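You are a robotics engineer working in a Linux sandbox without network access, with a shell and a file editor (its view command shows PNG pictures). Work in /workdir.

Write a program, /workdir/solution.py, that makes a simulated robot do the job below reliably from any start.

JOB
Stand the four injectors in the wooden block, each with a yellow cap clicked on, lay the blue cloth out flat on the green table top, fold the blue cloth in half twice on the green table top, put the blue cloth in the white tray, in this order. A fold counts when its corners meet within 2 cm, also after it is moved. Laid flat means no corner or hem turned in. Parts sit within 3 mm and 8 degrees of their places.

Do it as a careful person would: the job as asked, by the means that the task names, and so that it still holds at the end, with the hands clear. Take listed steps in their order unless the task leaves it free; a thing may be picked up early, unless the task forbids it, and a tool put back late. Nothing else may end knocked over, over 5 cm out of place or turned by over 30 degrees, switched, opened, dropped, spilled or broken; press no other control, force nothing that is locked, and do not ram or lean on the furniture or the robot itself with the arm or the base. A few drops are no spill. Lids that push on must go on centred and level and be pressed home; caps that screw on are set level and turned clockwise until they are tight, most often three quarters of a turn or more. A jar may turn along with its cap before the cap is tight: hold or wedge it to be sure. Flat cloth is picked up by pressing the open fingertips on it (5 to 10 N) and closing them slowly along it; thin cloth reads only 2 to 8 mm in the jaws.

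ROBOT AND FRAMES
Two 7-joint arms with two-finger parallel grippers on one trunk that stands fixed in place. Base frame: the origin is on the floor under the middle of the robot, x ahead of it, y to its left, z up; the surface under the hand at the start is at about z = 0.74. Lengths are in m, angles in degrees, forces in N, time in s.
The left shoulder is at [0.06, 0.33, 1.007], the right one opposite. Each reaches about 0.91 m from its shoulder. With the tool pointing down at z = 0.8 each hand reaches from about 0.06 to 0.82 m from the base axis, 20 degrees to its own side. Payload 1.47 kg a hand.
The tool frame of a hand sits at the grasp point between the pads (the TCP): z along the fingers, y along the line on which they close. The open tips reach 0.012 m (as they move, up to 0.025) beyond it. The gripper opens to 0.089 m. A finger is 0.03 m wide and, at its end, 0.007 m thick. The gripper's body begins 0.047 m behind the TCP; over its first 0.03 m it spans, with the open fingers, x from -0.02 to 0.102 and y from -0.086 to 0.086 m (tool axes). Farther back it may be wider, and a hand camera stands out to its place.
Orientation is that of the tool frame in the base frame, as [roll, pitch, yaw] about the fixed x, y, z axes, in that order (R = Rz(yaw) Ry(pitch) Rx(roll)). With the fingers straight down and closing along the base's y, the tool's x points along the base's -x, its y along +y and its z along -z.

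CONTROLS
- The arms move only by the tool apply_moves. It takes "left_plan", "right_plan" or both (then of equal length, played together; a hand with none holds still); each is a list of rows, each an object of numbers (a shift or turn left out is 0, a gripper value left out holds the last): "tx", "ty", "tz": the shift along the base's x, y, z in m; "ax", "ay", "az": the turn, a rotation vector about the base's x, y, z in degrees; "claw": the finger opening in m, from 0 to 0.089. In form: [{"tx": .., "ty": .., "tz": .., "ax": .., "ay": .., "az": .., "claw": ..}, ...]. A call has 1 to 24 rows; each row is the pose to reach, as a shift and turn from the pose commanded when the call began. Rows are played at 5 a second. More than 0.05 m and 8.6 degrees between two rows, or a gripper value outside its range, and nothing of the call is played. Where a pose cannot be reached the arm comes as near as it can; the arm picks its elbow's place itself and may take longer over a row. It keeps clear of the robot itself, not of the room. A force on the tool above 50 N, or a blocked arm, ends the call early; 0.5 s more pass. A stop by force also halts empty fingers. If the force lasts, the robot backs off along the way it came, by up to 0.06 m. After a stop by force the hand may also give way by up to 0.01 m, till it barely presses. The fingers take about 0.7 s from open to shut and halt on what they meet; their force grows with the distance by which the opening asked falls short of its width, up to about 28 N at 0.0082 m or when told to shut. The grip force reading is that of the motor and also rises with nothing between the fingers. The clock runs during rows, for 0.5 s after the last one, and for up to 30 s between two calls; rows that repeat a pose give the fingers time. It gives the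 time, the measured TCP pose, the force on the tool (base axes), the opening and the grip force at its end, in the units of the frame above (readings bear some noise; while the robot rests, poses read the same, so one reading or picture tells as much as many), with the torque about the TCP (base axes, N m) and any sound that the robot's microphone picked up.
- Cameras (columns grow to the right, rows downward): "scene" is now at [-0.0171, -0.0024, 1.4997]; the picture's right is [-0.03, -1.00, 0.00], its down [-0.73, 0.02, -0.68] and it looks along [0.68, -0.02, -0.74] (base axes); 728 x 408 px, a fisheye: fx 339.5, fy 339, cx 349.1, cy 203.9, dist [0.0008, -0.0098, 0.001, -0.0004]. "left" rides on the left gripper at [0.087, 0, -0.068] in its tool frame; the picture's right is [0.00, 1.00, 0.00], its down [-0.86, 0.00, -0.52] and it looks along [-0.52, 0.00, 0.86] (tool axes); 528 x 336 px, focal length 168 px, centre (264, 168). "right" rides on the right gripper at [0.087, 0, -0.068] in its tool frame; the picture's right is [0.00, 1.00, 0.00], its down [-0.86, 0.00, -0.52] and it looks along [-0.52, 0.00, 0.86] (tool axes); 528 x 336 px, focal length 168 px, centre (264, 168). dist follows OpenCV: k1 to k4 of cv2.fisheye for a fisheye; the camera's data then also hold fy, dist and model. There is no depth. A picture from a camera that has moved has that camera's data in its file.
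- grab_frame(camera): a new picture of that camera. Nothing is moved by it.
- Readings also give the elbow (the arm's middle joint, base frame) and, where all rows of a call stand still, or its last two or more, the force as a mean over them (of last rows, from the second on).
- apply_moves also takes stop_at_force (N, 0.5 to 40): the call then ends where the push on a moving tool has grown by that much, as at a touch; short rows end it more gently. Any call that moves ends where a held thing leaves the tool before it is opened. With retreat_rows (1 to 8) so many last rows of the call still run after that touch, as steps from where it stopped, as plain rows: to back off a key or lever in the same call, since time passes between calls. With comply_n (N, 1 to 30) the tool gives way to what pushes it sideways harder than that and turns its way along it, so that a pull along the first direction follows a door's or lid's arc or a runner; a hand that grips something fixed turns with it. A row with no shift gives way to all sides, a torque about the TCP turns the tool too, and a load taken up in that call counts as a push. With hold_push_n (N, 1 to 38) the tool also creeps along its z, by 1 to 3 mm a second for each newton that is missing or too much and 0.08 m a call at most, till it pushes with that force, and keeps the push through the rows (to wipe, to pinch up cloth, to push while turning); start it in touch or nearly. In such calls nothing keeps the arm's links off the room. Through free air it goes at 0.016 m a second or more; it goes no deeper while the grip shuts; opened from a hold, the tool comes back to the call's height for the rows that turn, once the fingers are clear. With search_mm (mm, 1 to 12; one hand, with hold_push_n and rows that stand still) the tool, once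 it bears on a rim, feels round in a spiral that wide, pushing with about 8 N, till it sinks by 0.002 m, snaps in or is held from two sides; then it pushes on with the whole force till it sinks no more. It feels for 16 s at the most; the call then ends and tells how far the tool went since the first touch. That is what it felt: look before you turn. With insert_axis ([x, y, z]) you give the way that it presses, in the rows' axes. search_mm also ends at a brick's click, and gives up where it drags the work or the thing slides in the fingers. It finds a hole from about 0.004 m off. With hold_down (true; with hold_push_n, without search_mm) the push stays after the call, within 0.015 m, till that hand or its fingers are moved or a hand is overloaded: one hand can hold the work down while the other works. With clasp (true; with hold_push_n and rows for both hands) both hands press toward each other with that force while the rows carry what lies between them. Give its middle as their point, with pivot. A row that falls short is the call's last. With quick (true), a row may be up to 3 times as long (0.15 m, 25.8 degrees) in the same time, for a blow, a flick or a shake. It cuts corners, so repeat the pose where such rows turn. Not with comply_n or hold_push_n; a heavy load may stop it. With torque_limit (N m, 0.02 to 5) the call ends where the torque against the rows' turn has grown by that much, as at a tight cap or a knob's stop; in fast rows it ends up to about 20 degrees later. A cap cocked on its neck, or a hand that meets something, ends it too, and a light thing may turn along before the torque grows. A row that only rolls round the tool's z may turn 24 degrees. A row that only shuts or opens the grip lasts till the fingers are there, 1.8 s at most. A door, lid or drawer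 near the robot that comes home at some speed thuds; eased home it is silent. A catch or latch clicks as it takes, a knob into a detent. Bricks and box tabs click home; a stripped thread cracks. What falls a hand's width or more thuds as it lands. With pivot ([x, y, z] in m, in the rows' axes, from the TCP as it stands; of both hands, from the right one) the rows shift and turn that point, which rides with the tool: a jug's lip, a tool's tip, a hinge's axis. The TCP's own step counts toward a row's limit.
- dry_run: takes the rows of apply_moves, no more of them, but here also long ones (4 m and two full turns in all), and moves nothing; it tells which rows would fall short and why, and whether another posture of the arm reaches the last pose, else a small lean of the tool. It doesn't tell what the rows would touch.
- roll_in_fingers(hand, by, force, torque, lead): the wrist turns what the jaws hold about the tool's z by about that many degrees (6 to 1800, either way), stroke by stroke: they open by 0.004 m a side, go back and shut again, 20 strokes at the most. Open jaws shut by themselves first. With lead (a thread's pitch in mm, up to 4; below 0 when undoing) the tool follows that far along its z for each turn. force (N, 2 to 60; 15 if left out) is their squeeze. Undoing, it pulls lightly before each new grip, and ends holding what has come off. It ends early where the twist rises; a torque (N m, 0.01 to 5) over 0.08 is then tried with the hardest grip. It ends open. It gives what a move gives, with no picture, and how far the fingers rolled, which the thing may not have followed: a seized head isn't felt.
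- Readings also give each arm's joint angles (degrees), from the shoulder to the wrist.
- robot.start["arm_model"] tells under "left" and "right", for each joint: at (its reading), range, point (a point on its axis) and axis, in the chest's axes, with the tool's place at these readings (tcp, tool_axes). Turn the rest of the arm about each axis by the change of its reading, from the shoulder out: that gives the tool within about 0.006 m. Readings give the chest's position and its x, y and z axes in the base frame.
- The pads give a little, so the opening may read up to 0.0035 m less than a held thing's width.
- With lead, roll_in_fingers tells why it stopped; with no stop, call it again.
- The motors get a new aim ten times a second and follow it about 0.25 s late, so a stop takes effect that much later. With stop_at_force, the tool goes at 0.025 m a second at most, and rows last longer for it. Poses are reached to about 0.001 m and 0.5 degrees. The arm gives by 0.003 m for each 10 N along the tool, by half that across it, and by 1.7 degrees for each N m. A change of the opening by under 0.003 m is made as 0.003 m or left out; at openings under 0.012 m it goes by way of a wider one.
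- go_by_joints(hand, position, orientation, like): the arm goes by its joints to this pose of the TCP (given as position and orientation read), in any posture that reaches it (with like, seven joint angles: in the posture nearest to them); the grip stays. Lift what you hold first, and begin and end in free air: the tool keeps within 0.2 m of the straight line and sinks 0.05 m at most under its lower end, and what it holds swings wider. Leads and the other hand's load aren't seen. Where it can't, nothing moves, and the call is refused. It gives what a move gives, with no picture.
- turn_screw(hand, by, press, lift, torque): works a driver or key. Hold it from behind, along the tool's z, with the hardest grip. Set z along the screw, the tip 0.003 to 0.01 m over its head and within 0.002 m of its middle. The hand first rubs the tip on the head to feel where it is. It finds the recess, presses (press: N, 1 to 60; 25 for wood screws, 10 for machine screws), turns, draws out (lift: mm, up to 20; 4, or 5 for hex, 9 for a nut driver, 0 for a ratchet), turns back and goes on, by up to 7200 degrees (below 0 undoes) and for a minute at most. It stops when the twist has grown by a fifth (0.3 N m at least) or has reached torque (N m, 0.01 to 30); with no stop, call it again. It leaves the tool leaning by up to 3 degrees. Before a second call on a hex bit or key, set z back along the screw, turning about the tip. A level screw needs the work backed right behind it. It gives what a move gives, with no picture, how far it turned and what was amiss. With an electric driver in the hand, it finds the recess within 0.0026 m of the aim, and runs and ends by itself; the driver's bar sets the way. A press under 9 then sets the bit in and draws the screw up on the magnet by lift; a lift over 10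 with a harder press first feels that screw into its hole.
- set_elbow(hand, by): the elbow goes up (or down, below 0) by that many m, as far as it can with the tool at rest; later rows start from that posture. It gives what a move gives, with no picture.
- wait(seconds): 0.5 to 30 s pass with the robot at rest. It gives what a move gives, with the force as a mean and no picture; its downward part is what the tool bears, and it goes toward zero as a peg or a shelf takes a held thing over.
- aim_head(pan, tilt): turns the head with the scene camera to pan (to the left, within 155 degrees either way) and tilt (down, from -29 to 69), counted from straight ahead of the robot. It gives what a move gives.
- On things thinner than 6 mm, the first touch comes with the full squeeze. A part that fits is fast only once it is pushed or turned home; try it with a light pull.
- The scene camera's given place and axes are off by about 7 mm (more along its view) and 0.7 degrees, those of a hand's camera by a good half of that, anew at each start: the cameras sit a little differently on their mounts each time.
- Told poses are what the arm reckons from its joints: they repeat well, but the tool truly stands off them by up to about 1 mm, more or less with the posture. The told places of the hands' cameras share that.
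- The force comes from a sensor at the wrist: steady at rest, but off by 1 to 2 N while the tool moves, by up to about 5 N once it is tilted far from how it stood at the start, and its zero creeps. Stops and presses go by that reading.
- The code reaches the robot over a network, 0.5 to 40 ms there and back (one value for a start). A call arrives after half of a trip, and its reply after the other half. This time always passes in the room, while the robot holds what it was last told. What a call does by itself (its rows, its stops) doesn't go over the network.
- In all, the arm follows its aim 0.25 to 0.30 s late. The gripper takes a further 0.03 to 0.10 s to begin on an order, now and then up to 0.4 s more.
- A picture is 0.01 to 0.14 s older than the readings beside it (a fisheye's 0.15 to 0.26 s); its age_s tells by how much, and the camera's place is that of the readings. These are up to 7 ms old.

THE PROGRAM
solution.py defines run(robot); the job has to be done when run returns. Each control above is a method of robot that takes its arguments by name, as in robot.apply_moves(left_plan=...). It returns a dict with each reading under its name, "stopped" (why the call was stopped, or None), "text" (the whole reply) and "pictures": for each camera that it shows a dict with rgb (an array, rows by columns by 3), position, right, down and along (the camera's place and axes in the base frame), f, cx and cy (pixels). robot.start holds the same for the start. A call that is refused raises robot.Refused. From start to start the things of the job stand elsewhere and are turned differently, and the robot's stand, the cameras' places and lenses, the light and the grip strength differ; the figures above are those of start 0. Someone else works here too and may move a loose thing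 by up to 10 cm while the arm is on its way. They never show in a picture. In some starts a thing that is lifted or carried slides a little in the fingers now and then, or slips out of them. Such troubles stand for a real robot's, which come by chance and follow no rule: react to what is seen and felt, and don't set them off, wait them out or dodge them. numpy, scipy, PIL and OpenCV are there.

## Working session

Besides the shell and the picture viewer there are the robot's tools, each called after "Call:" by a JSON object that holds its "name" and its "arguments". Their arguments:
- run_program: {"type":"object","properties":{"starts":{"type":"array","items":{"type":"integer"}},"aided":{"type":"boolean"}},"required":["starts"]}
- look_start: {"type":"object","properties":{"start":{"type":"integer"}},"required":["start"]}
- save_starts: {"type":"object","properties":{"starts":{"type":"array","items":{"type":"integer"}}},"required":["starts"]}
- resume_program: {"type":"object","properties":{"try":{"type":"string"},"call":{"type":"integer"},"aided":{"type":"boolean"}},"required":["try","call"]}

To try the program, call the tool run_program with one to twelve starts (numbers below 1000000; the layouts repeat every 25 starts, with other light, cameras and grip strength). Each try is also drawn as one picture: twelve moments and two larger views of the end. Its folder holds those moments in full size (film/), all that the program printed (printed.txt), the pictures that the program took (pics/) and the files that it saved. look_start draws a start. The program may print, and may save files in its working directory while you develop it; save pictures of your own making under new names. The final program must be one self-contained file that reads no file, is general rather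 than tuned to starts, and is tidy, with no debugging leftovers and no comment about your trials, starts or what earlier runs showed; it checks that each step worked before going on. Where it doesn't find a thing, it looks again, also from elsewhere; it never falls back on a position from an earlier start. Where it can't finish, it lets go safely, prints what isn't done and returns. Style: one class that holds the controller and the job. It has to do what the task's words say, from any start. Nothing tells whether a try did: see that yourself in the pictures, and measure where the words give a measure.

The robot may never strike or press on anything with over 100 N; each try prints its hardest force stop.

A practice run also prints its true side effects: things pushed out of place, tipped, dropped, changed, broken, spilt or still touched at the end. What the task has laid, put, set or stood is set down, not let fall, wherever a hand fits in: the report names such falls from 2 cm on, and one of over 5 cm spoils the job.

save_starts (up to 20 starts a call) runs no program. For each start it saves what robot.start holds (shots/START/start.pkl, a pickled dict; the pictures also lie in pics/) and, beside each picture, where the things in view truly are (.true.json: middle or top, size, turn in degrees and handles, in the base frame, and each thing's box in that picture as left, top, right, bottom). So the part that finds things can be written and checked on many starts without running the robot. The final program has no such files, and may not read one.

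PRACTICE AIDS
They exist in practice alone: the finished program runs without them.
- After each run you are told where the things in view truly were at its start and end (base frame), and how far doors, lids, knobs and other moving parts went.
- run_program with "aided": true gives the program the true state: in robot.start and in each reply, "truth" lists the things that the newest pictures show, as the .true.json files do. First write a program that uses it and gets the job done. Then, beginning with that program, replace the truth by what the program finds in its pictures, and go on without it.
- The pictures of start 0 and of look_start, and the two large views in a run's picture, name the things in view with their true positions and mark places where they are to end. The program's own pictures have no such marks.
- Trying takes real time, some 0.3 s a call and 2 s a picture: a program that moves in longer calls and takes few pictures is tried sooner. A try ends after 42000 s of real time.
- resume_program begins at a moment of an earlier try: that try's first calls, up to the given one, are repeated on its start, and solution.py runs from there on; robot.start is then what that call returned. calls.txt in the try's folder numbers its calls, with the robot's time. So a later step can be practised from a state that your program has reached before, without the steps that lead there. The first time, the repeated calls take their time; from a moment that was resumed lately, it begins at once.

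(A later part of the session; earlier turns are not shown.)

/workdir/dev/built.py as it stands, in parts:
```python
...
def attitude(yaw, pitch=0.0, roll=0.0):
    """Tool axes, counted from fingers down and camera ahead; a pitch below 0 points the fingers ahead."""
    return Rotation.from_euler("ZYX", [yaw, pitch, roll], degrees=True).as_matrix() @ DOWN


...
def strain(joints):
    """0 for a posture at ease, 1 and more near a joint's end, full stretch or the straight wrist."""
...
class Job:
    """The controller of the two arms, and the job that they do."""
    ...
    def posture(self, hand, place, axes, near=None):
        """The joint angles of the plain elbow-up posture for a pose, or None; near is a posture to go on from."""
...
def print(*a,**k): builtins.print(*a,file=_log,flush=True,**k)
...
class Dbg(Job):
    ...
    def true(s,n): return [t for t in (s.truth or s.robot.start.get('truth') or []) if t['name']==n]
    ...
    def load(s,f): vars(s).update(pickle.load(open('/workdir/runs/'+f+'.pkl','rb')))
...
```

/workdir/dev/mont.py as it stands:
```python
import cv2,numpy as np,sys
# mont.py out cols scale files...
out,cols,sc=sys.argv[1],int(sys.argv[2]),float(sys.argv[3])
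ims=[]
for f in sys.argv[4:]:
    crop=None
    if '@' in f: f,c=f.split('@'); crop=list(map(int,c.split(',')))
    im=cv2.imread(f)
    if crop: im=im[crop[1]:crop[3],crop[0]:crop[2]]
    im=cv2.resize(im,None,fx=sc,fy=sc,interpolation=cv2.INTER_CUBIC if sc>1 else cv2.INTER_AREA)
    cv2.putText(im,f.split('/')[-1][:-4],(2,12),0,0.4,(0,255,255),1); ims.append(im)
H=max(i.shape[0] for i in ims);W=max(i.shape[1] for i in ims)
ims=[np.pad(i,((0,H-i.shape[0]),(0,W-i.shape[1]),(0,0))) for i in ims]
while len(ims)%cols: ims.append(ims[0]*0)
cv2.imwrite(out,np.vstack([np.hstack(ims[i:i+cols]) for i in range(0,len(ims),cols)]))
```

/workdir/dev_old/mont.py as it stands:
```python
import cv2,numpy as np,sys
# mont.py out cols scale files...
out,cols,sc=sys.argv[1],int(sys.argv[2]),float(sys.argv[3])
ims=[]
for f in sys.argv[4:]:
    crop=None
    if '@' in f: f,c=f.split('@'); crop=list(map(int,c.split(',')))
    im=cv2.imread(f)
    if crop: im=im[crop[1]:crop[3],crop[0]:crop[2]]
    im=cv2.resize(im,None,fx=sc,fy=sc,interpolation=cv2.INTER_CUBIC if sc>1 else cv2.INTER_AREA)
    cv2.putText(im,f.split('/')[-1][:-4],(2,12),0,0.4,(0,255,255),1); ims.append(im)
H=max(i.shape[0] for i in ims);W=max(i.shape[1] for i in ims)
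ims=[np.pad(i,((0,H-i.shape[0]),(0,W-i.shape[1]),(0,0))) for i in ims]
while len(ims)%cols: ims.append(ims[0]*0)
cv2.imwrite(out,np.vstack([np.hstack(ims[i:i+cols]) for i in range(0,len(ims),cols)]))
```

View /workdir/pics/m.png

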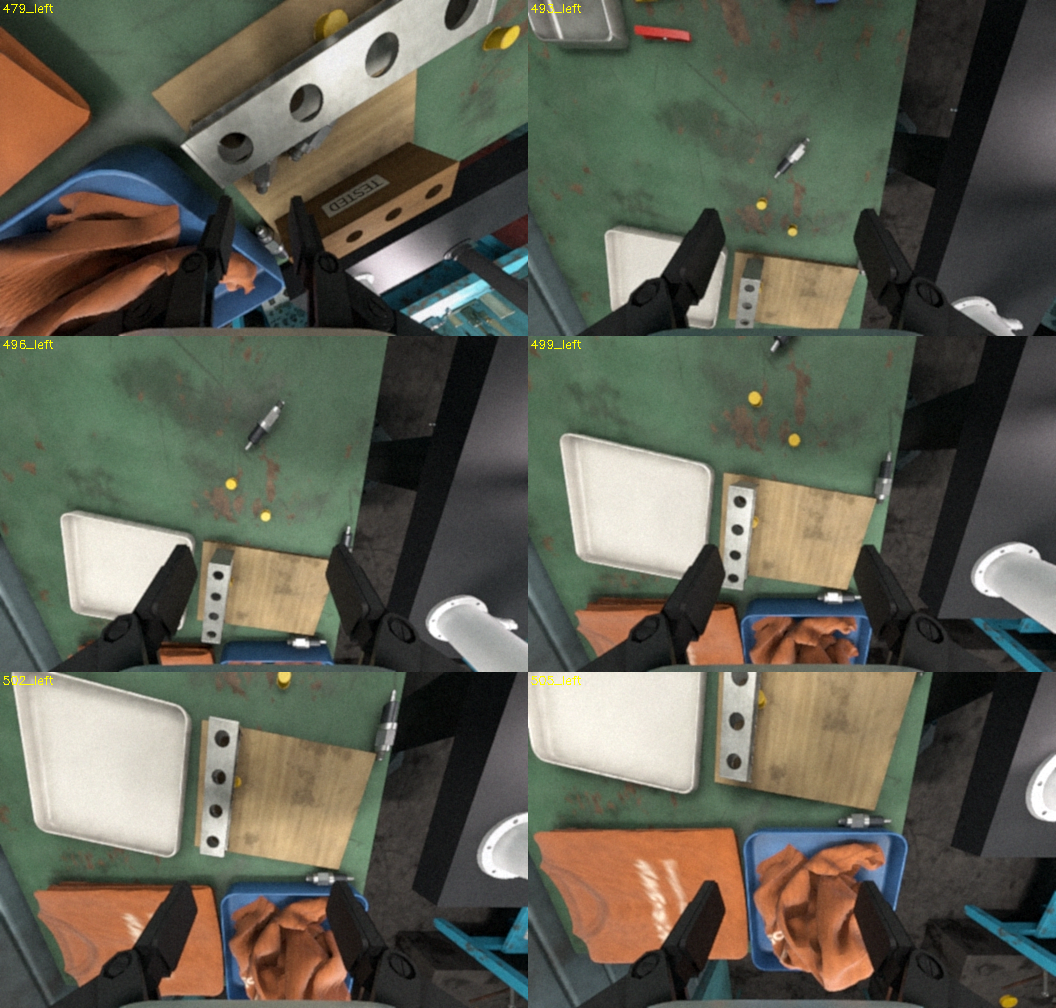

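```bash
cd /workdir; ls dev_old; cat dev_old/ecommon.py dev_old/e2.py
```

```text
00_head.py
10_motion.py
base0.py
build.py
built.py
dbg.py
e1.py
e10.py
e2.py
e3.py
e4.py
e5.py
e6.py
e7.py
e8.py
e9.py
ecommon.py
mont.py
show.py
def pinp(j,W,op=0.04,F=7):
    """W: hand -> (tip place xy, angles)"""
    def pose(h,dz):
        p,a=W[h]; R=attitude(a)
        return (at(p,0.74+dz+0.01*abs(R[2,0]))-R[:,2]*tip_reach(op),np.array(a,float))
    j.follow({h:[pose(h,0.05),pose(h,0.006)] for h in W},claws={h:op for h in W})
    t=j.state['clock']
    j.call('apply_moves',**{h+'_plan':[{}]*3 for h in W},hold_push_n=F); t1=j.state['clock']
    ws=list(np.arange(op-0.007,0.0125,-0.007))
    j.call('apply_moves',**{h+'_plan':[{'claw':w,'tx':0.0002*(i%2*2-1)} for i,w in enumerate(ws)]+[{'claw':0,'tx':0.0002*(i%2*2-1)} for i in range(4)] for h in W},hold_push_n=F); t2=j.state['clock']
    print('   #%d t %.1f %.1f'%(j.n,t1-t,t2-t1),[(j.position(h),j.force(h)[2],j.width(h),j.state[h+'_grasp_force']) for h in W])
def pin(j,P,Y,op=0.04,F=7): pinp(j,{h:(P[h],(Y[h],0,0)) for h in P},op,F)
def look(j,cx,cy,tag):
    j.follow({h:[j.position(h)+[0,0,0.06]] for h in HANDS})
    j.follow({'left':[j.reaching('left',[cx-.05,cy+0.4,1.0],0)],'right':[([cx-0.1,cy,0.94],(0,-28,0))]}); return j.cl(tag,'right')
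def spread(k): return max(np.linalg.norm(a-b) for a in k for b in k)
def tipat(p,a): 
    a=np.array(a,float); return (np.array(p,float)-attitude(a)[:,2]*0.025,a)
def pinch(j,h,p,yaw,op=0.04,F=7):
    z=j.position(h)[2]
    j.carry({h:[at(p,max(0.84,z-0.15)),at(p,0.74+tip_reach(op)+0.008)]},{h:yaw},claws={h:op})
    j.call('apply_moves',**{h+'_plan':[{}]*3},hold_push_n=F)
    z=j.position(h)[2]; f=j.force(h)
    j.call('apply_moves',**{h+'_plan':[{'claw':w} for w in np.r_[np.linspace(op*0.85,0,int(op/0.007)),0]]},hold_push_n=F)
    a=(j.position(h),j.force(h),j.width(h),j.state[h+'_grasp_force'])
    ok=j.move(h,j.position(h)+[0,0,0.05],step=0.02)
    print('#%d pinch'%j.n,h,op,z,f,*a,'->',ok,j.width(h))
    return j.width(h)>0.0008
def pinch2(j,P,Y,op=0.04,F=7):
    j.carry({h:[at(p,max(0.82,j.position(h)[2]-0.15)),at(p,0.74+tip_reach(op)+0.006)] for h,p in P.items()},Y,claws={h:op for h in P})
    j.call('apply_moves',**{h+'_plan':[{}]*3 for h in P},hold_push_n=F)
    j.call('apply_moves',**{h+'_plan':[{'claw':w} for w in np.r_[np.linspace(op*0.85,0,int(op/0.007)),0]] for h in P},hold_push_n=F)
    print('#%d pinch2'%j.n,[(j.position(h),j.force(h),j.width(h)) for h in P])
def look(j,cx,cy,tag):
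    j.follow({'left':[j.position('left')+[0,0,0.05],j.reaching('left',[cx-.05,cy+0.4,1.0])],'right':[j.position('right')+[0,0,0.05],([cx-0.03,cy,0.96],(0,-28,0))]}); return j.cl(tag,'right')
def run(robot):
    j=Dbg(robot); t0=time.time()
    bd=np.array(j.things('injector board')[0]['centre'])
    cx,cy=bd[0]+0.0,bd[1]-0.42
    k=np.array(j.things('blue cloth')[0]['own_corners']);c=np.array(j.things('blue cloth')[0]['centre'])
    j.settle('left',[cx-.05,cy+0.45,1.05],(0,0,0)); j.settle('right',[cx,cy-0.25,1.02],(0,0,0))
    a=int(np.argmax(np.linalg.norm(k[:,:2]-c[:2],axis=1)))
    d=unit(at(c-k[a],0))
    for i in range(3):
        if pinch(j,'right',k[a]+d*0.015,(bearing(d)+90)%180-90): break
    j.carry({'right':[at(c,1.1),[cx,cy+0.2,1.2]]},{'right':-90})
    j.carry({'right':[[cx,cy+0.2,1.16],[cx,cy+0.05,1.03],[cx,cy-0.22,0.82]]},{'right':-90},step=0.04)
    k=j.cl('drag'); c=(a+2)%4
    for i in range(3):
        if pinch(j,'left',k[c]+[0,-0.015,0],90): break
    Y={'left':90,'right':-90}
    j.carry({'left':[[cx,cy+0.19,1.05]],'right':[[cx,cy-0.19,1.05]]},Y)
    j.carry({'left':[[cx+.1,cy+0.19,0.97],[cx-.1,cy+0.19,0.78]],'right':[[cx+.1,cy-0.19,0.97],[cx-.1,cy-0.19,0.78]]},Y,step=0.03)
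    j.grip(HANDS,0.04)
    k=look(j,cx,cy,'tri')
    b=max([(a+1)%4,(a+3)%4],key=lambda i:k[i][0])
    j.carry({'right':[[cx,cy-0.1,0.95]]},{'right':0})
    pinch(j,'right',k[b]+[-0.004,0,0],0,op=0.03); k2=j.cl('apex')
    j.carry({'right':[[cx+0.07,cy-0.05,0.85]]},{'right':-45}); k=j.cl('apex2')
    pinch(j,'left',k[c]+[0.003,-0.012,0],90,op=0.03)
    cy=bd[1]-0.34; Y={'left':45,'right':-45}; w=0.137
    j.carry({'left':[[cx+.1,cy+w,1.1]],'right':[[cx+.1,cy-w,1.1]]},Y); k=j.cl('sq'); print(j.force('left'),j.force('right'))
    j.carry({h:[[cx+.2,cy+w*SIDE[h],1.08],[cx+.13,cy+w*SIDE[h],0.98],[cx+.0,cy+w*SIDE[h],0.84],[cx-.11,cy+w*SIDE[h],0.772]] for h in HANDS},Y,step=0.035)
    j.grip(HANDS,0.04)
    k=look(j,cx,cy,'flat')
    far=sorted(np.argsort(-k[:,0])[:2],key=lambda i:-k[i][1]); m=k.mean(0)
    Y={'left':45,'right':-45}
    pinch2(j,{h:k[i]+unit(m-k[i])*0.018 for h,i in zip(HANDS,far)},Y,op=0.03)
    j.carry({h:[[cx+.05,cy+w*SIDE[h],1.0],[cx-.1,cy+w*SIDE[h],1.08]] for h in HANDS},Y); k=j.cl('sq2')
    j.carry({h:[[cx-.05,cy+w*SIDE[h],0.98],[cx+.08,cy+w*SIDE[h],0.84],[cx+.18,cy+w*SIDE[h],0.772]] for h in HANDS},Y,step=0.035)
    j.grip(HANDS,0.04)
    k=look(j,cx,cy,'flat2')
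```

```bash
cd /workdir && cat dev_old/e7.py dev_old/e8.py dev_old/e9.py; grep -n "def pinch" -A28 dev_old/10_motion.py dev_old/*.py | head -60; python3 - <<'E'
import json
d=json.load(open('/workdir/shots/0/pics/000_scene.true.json')) if __import__('os').path.exists('/workdir/shots/0/pics/000_scene.true.json') else None
for t in (d if isinstance(d,list) else d.get('things',d)):
    if 'cloth' in str(t.get('name')) or 'tray' in str(t.get('name')): print(t)
E
```

```text
def run(robot):
    j=Dbg(robot); j.resume(); t0=time.time()
    cx,cy=0.50,-0.075;Y={'left':-90,'right':-90}
    k=j.cl('start','right')
    L=(k[2]+k[3])/2; R=(k[0]+k[1]-[0.007,0,0])/2; d=unit(at(R-L,0))
    j.carry({'left':[at(L,0.9)],'right':[at(R,0.9)]},Y)
    pin(j,{'left':L+d*0.018,'right':R-d*0.018},Y)
    P={h:j.position(h) for h in HANDS}
    j.carry({h:[P[h]+[0,0,0.08],at([cx+0.06,P[h][1]],0.95)] for h in HANDS},Y,step=0.03); j.cl('hang')
    j.carry({h:[at([cx+0.04,P[h][1]],0.92),at([cx-0.02,P[h][1]],0.85),at([cx-0.09,P[h][1]],0.772)] for h in HANDS},Y,step=0.025); j.cl('laid')
    j.grip(HANDS,0.04)
    k=look(j,cx-0.03,cy,'fold1')
    c=np.array(j.things('blue cloth')[0]['corners']); print(c)
    x1=k[:,0].mean(); x0=x1-0.15; y=k[:,1].mean()
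    W={'left':([x1-0.018,y],(0,8,0)),'right':([x0+0.018,y],(180,8,0))}
    j.follow({'right':[(at([x0-0.02,y],0.86),W['right'][1])]})
    j.follow({'left':[(at([x1+0.02,y+0.1],0.95),W['left'][1]),at([x1+0.02,y],0.86)]})
    pinp(j,W,0.06)
    P={h:j.position(h) for h in HANDS}
    j.follow({h:[P[h]+[0,0,0.08],P[h]+[0,-0.06,0.185]] for h in HANDS},step=0.03); j.cl('hang2')
    j.follow({h:[P[h]+[0,-0.04,0.155],P[h]+[0,0.02,0.085],P[h]+[0,0.09,0.008]] for h in HANDS},step=0.025); j.cl('laid2')
    j.grip(HANDS,0.04)
    k=look(j,cx-0.03,cy,'fold2'); print(spread(k))
    print(time.time()-t0)
def run(robot):
    j=Dbg(robot); j.resume(); t0=time.time()
    cx,cy=0.50,-0.075
    k=j.cl('start','right')
    x1=k[:,0].mean(); x0=x1-0.15; y=(k[0,1]+k[3,1])/2-0.001
    h='right'
    pinp(j,{h:([x1-0.05,y],(0,0,0))},0.07)
    P=j.position(h)
    j.follow({h:[P+[0,0,0.08],P+[0,0,0.185]]},step=0.03); j.cl('hang2'); j.pic(h)
    j.follow({h:[tipat([0.58,y,0.91],(-90,0,0))]},step=0.03); j.cl('hang2')
    j.follow({h:[tipat([0.555,y,0.875],(-90,0,10)),tipat([0.50,y,0.81],(-90,0,30)),tipat([0.455,y,0.755],(-90,0,45))]},step=0.025); j.cl('laid2')
    j.grip(h,0.02); j.move(h,j.position(h)+[-0.04,0,0.03],step=0.02)
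    k=look(j,cx,cy,'fold2'); print(spread(k))
    print(time.time()-t0)
def run(robot):
    j=Dbg(robot); j.resume(); t0=time.time()
    cx,cy=0.50,-0.075; h='right'; y=-0.06
    j.follow({h:[tipat([0.66,y,0.90],(-90,0,55))]},step=0.03); j.cl('tilt'); j.pic(h)
    j.follow({h:[tipat([0.62,y,0.85],(-90,0,55)),tipat([0.55,y,0.815],(-90,0,55))]},step=0.03); j.cl('mid')
    j.follow({h:[tipat([0.47,y,0.775],(-90,0,55)),tipat([0.42,y,0.755],(-90,0,55))]},step=0.03); j.cl('laid2')
    j.grip(h,0.02); j.move(h,j.position(h)+[-0.04,0,0.03],step=0.02)
    k=look(j,cx,cy,'fold2'); print(spread(k))
    print(time.time()-t0)
dev_old/e1.py:1:def pinch(j,h,p,yaw,op=0.04,F=7):
dev_old/e1.py-2-    z=j.position(h)[2]
dev_old/e1.py-3-    j.carry({h:[at(p,max(0.84,z-0.15)),at(p,0.74+tip_reach(op)+0.008)]},{h:yaw},claws={h:op})
dev_old/e1.py-4-    j.call('apply_moves',**{h+'_plan':[{}]*3},hold_push_n=F)
dev_old/e1.py-5-    z=j.position(h)[2]; f=j.force(h)
dev_old/e1.py-6-    j.call('apply_moves',**{h+'_plan':[{'claw':w} for w in np.r_[np.linspace(op*0.85,0,int(op/0.007)),0]]},hold_push_n=F)
dev_old/e1.py-7-    a=(j.position(h),j.force(h),j.width(h),j.state[h+'_grasp_force'])
dev_old/e1.py-8-    ok=j.move(h,j.position(h)+[0,0,0.05],step=0.02)
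dev_old/e1.py-9-    print('#%d pinch'%j.n,h,op,z,f,*a,'->',ok,j.width(h))
dev_old/e1.py-10-    return j.width(h)>0.0008
dev_old/e1.py-11-def run(robot):
dev_old/e1.py-12-    j=Dbg(robot); t0=time.time()
dev_old/e1.py-13-    bd=np.array(j.things('injector board')[0]['centre'])
dev_old/e1.py-14-    cx,cy=bd[0]+0.0,bd[1]-0.42
dev_old/e1.py-15-    k=np.array(j.things('blue cloth')[0]['own_corners']);c=np.array(j.things('blue cloth')[0]['centre'])
dev_old/e1.py-16-    j.settle('left',[cx-.05,cy+0.45,1.05],(0,0,0)); j.settle('right',[cx,cy-0.25,1.02],(0,0,0))
dev_old/e1.py-17-    a=int(np.argmax(np.linalg.norm(k[:,:2]-c[:2],axis=1)))
dev_old/e1.py-18-    d=unit(at(c-k[a],0))
dev_old/e1.py-19-    for i in range(3):
dev_old/e1.py-20-        if pinch(j,'right',k[a]+d*0.015,(bearing(d)+90)%180-90): break
dev_old/e1.py-21-    j.carry({'right':[at(c,1.1),[cx,cy+0.2,1.2]]},{'right':-90}); k=j.cl('hang')
dev_old/e1.py-22-    j.carry({'right':[[cx,cy+0.2,1.16],[cx,cy+0.05,1.03],[cx,cy-0.22,0.82]]},{'right':-90},step=0.04)
dev_old/e1.py-23-    k=j.cl('drag'); c=(a+2)%4
dev_old/e1.py-24-    for i in range(3):
dev_old/e1.py-25-        if pinch(j,'left',k[c]+[0,-0.015,0],90): break
dev_old/e1.py-26-    Y={'left':90,'right':-90}
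dev_old/e1.py-27-    j.carry({'left':[[cx,cy+0.19,1.05]],'right':[[cx,cy-0.19,1.05]]},Y); k=j.cl('diag'); print(j.force('left'),j.force('right'))
dev_old/e1.py-28-    j.carry({'left':[[cx+.1,cy+0.19,0.97],[cx-.1,cy+0.19,0.78]],'right':[[cx+.1,cy-0.19,0.97],[cx-.1,cy-0.19,0.78]]},Y,step=0.03)
dev_old/e1.py-29-    j.grip(HANDS,0.04)
--
dev_old/e2.py:1:def pinch(j,h,p,yaw,op=0.04,F=7):
dev_old/e2.py-2-    z=j.position(h)[2]
dev_old/e2.py-3-    j.carry({h:[at(p,max(0.84,z-0.15)),at(p,0.74+tip_reach(op)+0.008)]},{h:yaw},claws={h:op})
dev_old/e2.py-4-    j.call('apply_moves',**{h+'_plan':[{}]*3},hold_push_n=F)
dev_old/e2.py-5-    z=j.position(h)[2]; f=j.force(h)
dev_old/e2.py-6-    j.call('apply_moves',**{h+'_plan':[{'claw':w} for w in np.r_[np.linspace(op*0.85,0,int(op/0.007)),0]]},hold_push_n=F)
dev_old/e2.py-7-    a=(j.position(h),j.force(h),j.width(h),j.state[h+'_grasp_force'])
dev_old/e2.py-8-    ok=j.move(h,j.position(h)+[0,0,0.05],step=0.02)
dev_old/e2.py-9-    print('#%d pinch'%j.n,h,op,z,f,*a,'->',ok,j.width(h))
dev_old/e2.py-10-    return j.width(h)>0.0008
dev_old/e2.py:11:def pinch2(j,P,Y,op=0.04,F=7):
dev_old/e2.py-12-    j.carry({h:[at(p,max(0.82,j.position(h)[2]-0.15)),at(p,0.74+tip_reach(op)+0.006)] for h,p in P.items()},Y,claws={h:op for h in P})
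dev_old/e2.py-13-    j.call('apply_moves',**{h+'_plan':[{}]*3 for h in P},hold_push_n=F)
dev_old/e2.py-14-    j.call('apply_moves',**{h+'_plan':[{'claw':w} for w in np.r_[np.linspace(op*0.85,0,int(op/0.007)),0]] for h in P},hold_push_n=F)
dev_old/e2.py-15-    print('#%d pinch2'%j.n,[(j.position(h),j.force(h),j.width(h)) for h in P])
dev_old/e2.py-16-def look(j,cx,cy,tag):
dev_old/e2.py-17-    j.follow({'left':[j.position('left')+[0,0,0.05],j.reaching('left',[cx-.05,cy+0.4,1.0])],'right':[j.position('right')+[0,0,0.05],([cx-0.03,cy,0.96],(0,-28,0))]}); return j.cl(tag,'right')
dev_old/e2.py-18-def run(robot):
dev_old/e2.py-19-    j=Dbg(robot); t0=time.time()
dev_old/e2.py-20-    bd=np.array(j.things('injector board')[0]['centre'])
dev_old/e2.py-21-    cx,cy=bd[0]+0.0,bd[1]-0.42
dev_old/e2.py-22-    k=np.array(j.things('blue cloth')[0]['own_corners']);c=np.array(j.things('blue cloth')[0]['centre'])
dev_old/e2.py-23-    j.settle('left',[cx-.05,cy+0.45,1.05],(0,0,0)); j.settle('right',[cx,cy-0.25,1.02],(0,0,0))
dev_old/e2.py-24-    a=int(np.argmax(np.linalg.norm(k[:,:2]-c[:2],axis=1)))
dev_old/e2.py-25-    d=unit(at(c-k[a],0))
dev_old/e2.py-26-    for i in range(3):
dev_old/e2.py-27-        if pinch(j,'right',k[a]+d*0.015,(bearing(d)+90)%180-90): break
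dev_old/e2.py-28-    j.carry({'right':[at(c,1.1),[cx,cy+0.2,1.2]]},{'right':-90})
dev_old/e2.py-29-    j.carry({'right':[[cx,cy+0.2,1.16],[cx,cy+0.05,1.03],[cx,cy-0.22,0.82]]},{'right':-90},step=0.04)
dev_old/e2.py-30-    k=j.cl('drag'); c=(a+2)%4
{'name': 'blue cloth', 'centre': [0.406, -0.185, 0.763], 'corners': [[0.349, -0.25, 0.744], [0.407, -0.267, 0.761], [0.502, -0.134, 0.741], [0.371, -0.097, 0.745]], 'top_z': 0.814, 'own_corners': [[0.502, -0.134, 0.741], [0.456, -0.232, 0.741], [0.359, -0.194, 0.801], [0.428, -0.095, 0.741]], 'lies_open': 0.21, 'box': [380, 248, 450, 301]}
{'name': 'cloth tray', 'top': [0.719, 0.362, 0.744], 'size': [0.229, 0.229], 'yaw': -97.0}
{'name': 'laundry tray', 'centre': [0.42, 0.697, 0.762], 'size': [0.29, 0.264, 0.045], 'yaw': -90.0, 'tilt': 0, 'foot_top_z': [0.74, 0.785], 'box': [87, 227, 169, 320]}
{'name': 'white tray', 'centre': [0.719, 0.362, 0.751], 'size': [0.235, 0.235, 0.022], 'yaw': -97.0, 'tilt': 0, 'foot_top_z': [0.74, 0.762], 'box': [186, 165, 272, 228]}
```

```bash
cd /workdir && ls runs | head -60 | tr '\n' ' '; for r in 010_start5 017_start5 020_start5; do echo; ls runs/$r/pics | grep png | tr '\n' ' '; done
```

```text
002_start0 003_start0 004_start1 004_start2 004_start5 005_start1 005_start5 006_start1 006_start2 006_start5 006_start7 007_start1 007_start2 007_start5 007_start7 008_start5 009_start7 010_start5 011_start5 012_start5 013_start5 014_start5 015_start5 016_start5 017_start5 018_start5 019_start5 020_start5 021_start0 021_start1 021_start10 021_start11 021_start12 021_start2 021_start3 021_start4 021_start6 021_start7 021_start8 021_start9 022_start1 023_start1 024_start13 024_start5 025_start2 026_start25 026_start27 026_start28 026_start29 026_start31 026_start32 026_start33 026_start34 026_start35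 026_start36 026_start37 026_start39 027_start26 027_start27 027_start28 

081_right.png 082_right.png 089_scene.png 091_scene.png 095_right.png 105_scene.png 107_scene.png 113_right.png 
110_scene.png 112_scene.png 113_right.png 115_scene.png 117_scene.png 122_right.png ls: cannot access 'runs/010_start5/pics': No such file or directory
```

```bash
cd /workdir && for r in runs/00[2-9]* runs/01*; do echo -n "$r: "; ls $r/pics 2>/dev/null | grep -c png; done | tr '\n' ' '; ls shots; python3 dev/mont.py pics/m.png 3 0.75 $(for s in 0 1 2 3 4 6; do ls shots/$s/pics/000_scene.png; done | sed 's/$/@300,150,620,400/') ; python3 dev/mont.py pics/m2.png 3 0.8 runs/017_start5/pics/081_right.png runs/017_start5/pics/095_right.png runs/020_start5/pics/122_right.png
```

```text
runs/002_start0: 0 runs/003_start0: 0 runs/004_start1: 0 runs/004_start2: 0 runs/004_start5: 0 runs/005_start1: 0 runs/005_start5: 0 runs/006_start1: 0 runs/006_start2: 0 runs/006_start5: 0 runs/006_start7: 0 runs/007_start1: 0 runs/007_start2: 0 runs/007_start5: 0 runs/007_start7: 0 runs/008_start5: 0 runs/009_start7: 0 runs/010_start5: 0 runs/011_start5: 0 runs/012_start5: 0 runs/013_start5: 5 runs/014_start5: 7 runs/015_start5: 6 runs/016_start5: 5 runs/017_start5: 8 runs/018_start5: 7 runs/019_start5: 7 0
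1
10
11
12
13
14
2
3
4
5
6
7
8
9
```

View /workdir/pics/m2.png

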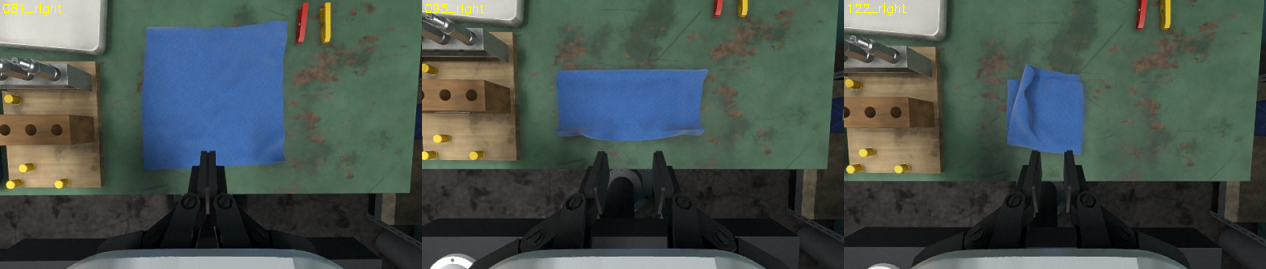

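View /workdir/start0/pics/000_scene.png

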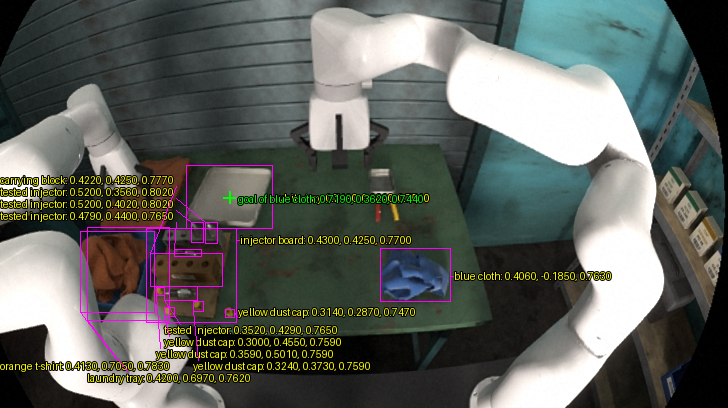

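```bash
cd /workdir && python3 - <<'E'
import json,glob,numpy as np
for s in range(15):
    T={}
    for f in glob.glob('shots/%d/pics/*.true.json'%s):
        d=json.load(open(f)); d=d if isinstance(d,list) else d.get('things',d)
        for t in d: T[t['name'],tuple(t.get('centre',t.get('top',())))]=t
    T=list(T.values()); b=[t for t in T if t['name']=='injector board'][0]; B=np.array(b['centre'])
    out=['%2d'%s,'b',B[:2],b['yaw']]
    for t in T:
        if any(k in t['name'] for k in ('peg','tin','white tray','blue cloth','table')):
            c=np.array(t.get('centre',t.get('top'))); out+= [t['name'][-5:],((c-B)[:2]*1000).round().astype(int),t.get('yaw','')]
    print(*out)
    if s==0: print(set(t['name'] for t in T)); print([t for t in T if 'peg' in t['name']])
E
cat > /tmp/r.py <<'E'
exec(open('/workdir/dev/off.py').read())
j=Job(R)
for z in (0.765,0.9,1.08,1.2):
    print(z,[(r,round(strain(j.posture('left',np.array([0.06+r,0.33,z]),attitude(0))),1)) for r in (0.15,0.2,0.25,0.3,0.6,0.65,0.7,0.72,0.75)])
for p in (-20,-40,-60,-75):
  print(p,[(r,round(strain(j.posture('left',np.array([0.06+r,0.33,0.77]),attitude(0,p))),1)) for r in (0.4,0.5,0.6,0.7,0.75,0.8,0.83,0.86,0.89)])
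E
python3 /tmp/r.py
```

```text
 0 b [0.43  0.425] -90.0 cloth [ -24 -610]  e top [ 190 -185] -90.0  tray [289 -63] -97.0
{'injector board', 'green table top', 'laundry tray', 'tested injector', 'blue cloth', 'yellow dust cap', 'carrying block', 'cloth tray', 'white tray', 'orange t-shirt'}
[]
 1 b [0.48  0.275] -90.0 cloth [ -67 -641]  e top [ 190 -185] -90.0 d peg [ 205 -530] -4.0 w peg [ 205 -580] 5.0
 2 b [0.43  0.325] -90.0 cloth [ -24 -639]  e top [ 190 -185] -90.0
 3 b [0.43  0.275] -90.0 cloth [   8 -684]  e top [ 190 -185] -90.0 d peg [ 205 -530] -4.0 w peg [ 205 -580] 5.0
 4 b [0.58  0.375] -90.0 cloth [ -37 -626]  e top [ 190 -185] -90.0
 5 b [0.48  0.275] -90.0 cloth [ -15 -640]  e top [ 190 -185] -90.0
 6 b [0.38  0.275] -90.0 cloth [ -41 -655]  e top [ 190 -185] -90.0 d peg [ 205 -530] -4.0 w peg [ 205 -580] 5.0
 7 b [0.48  0.325] -90.0 cloth [ -32 -673]  e top [ 190 -185] -90.0
0.765 [(0.15, np.float64(2.1)), (0.2, np.float64(1.8)), (0.25, np.float64(1.4)), (0.3, np.float64(1.1)), (0.6, np.float64(0.2)), (0.65, 0.0), (0.7, np.float64(0.6)), (0.72, np.float64(1.1)), (0.75, inf)]
0.9 [(0.15, np.float64(1.5)), (0.2, np.float64(1.4)), (0.25, np.float64(1.1)), (0.3, np.float64(0.9)), (0.6, 0.0), (0.65, np.float64(0.1)), (0.7, np.float64(0.9)), (0.72, inf), (0.75, inf)]
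1.08 [(0.15, np.float64(1.0)), (0.2, np.float64(0.7)), (0.25, np.float64(0.4)), (0.3, np.float64(0.1)), (0.6, np.float64(0.4)), (0.65, inf), (0.7, inf), (0.72, inf), (0.75, inf)]
1.2 [(0.15, np.float64(0.6)), (0.2, np.float64(0.4)), (0.25, np.float64(0.2)), (0.3, 0.0), (0.6, inf), (0.65, inf), (0.7, inf), (0.72, inf), (0.75, inf)]
-20 [(0.4, np.float64(1.9)), (0.5, np.float64(1.6)), (0.6, np.float64(1.3)), (0.7, np.float64(0.9)), (0.75, np.float64(0.6)), (0.8, np.float64(1.1)), (0.83, inf), (0.86, inf), (0.89, inf)]
-40 [(0.4, np.float64(3.3)), (0.5, np.float64(2.8)), (0.6, np.float64(2.4)), (0.7, np.float64(2.0)), (0.75, np.float64(1.8)), (0.8, np.float64(1.5)), (0.83, np.float64(1.2)), (0.86, inf), (0.89, inf)]
-60 [(0.4, np.float64(4.7)), (0.5, np.float64(4.1)), (0.6, np.float64(3.6)), (0.7, np.float64(3.1)), (0.75, np.float64(2.8)), (0.8, np.float64(2.5)), (0.83, np.float64(2.3)), (0.86, np.float64(2.0)), (0.89, inf)]
-75 [(0.4, np.float64(5.4)), (0.5, np.float64(4.8)), (0.6, np.float64(4.3)), (0.7, np.float64(3.7)), (0.75, np.float64(3.5)), (0.8, np.float64(3.1)), (0.83, np.float64(2.9)), (0.86, inf), (0.89, inf)]Traceback (most recent call last):
  File "<stdin>", line 7, in <module>
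IndexError: list index out of range
```

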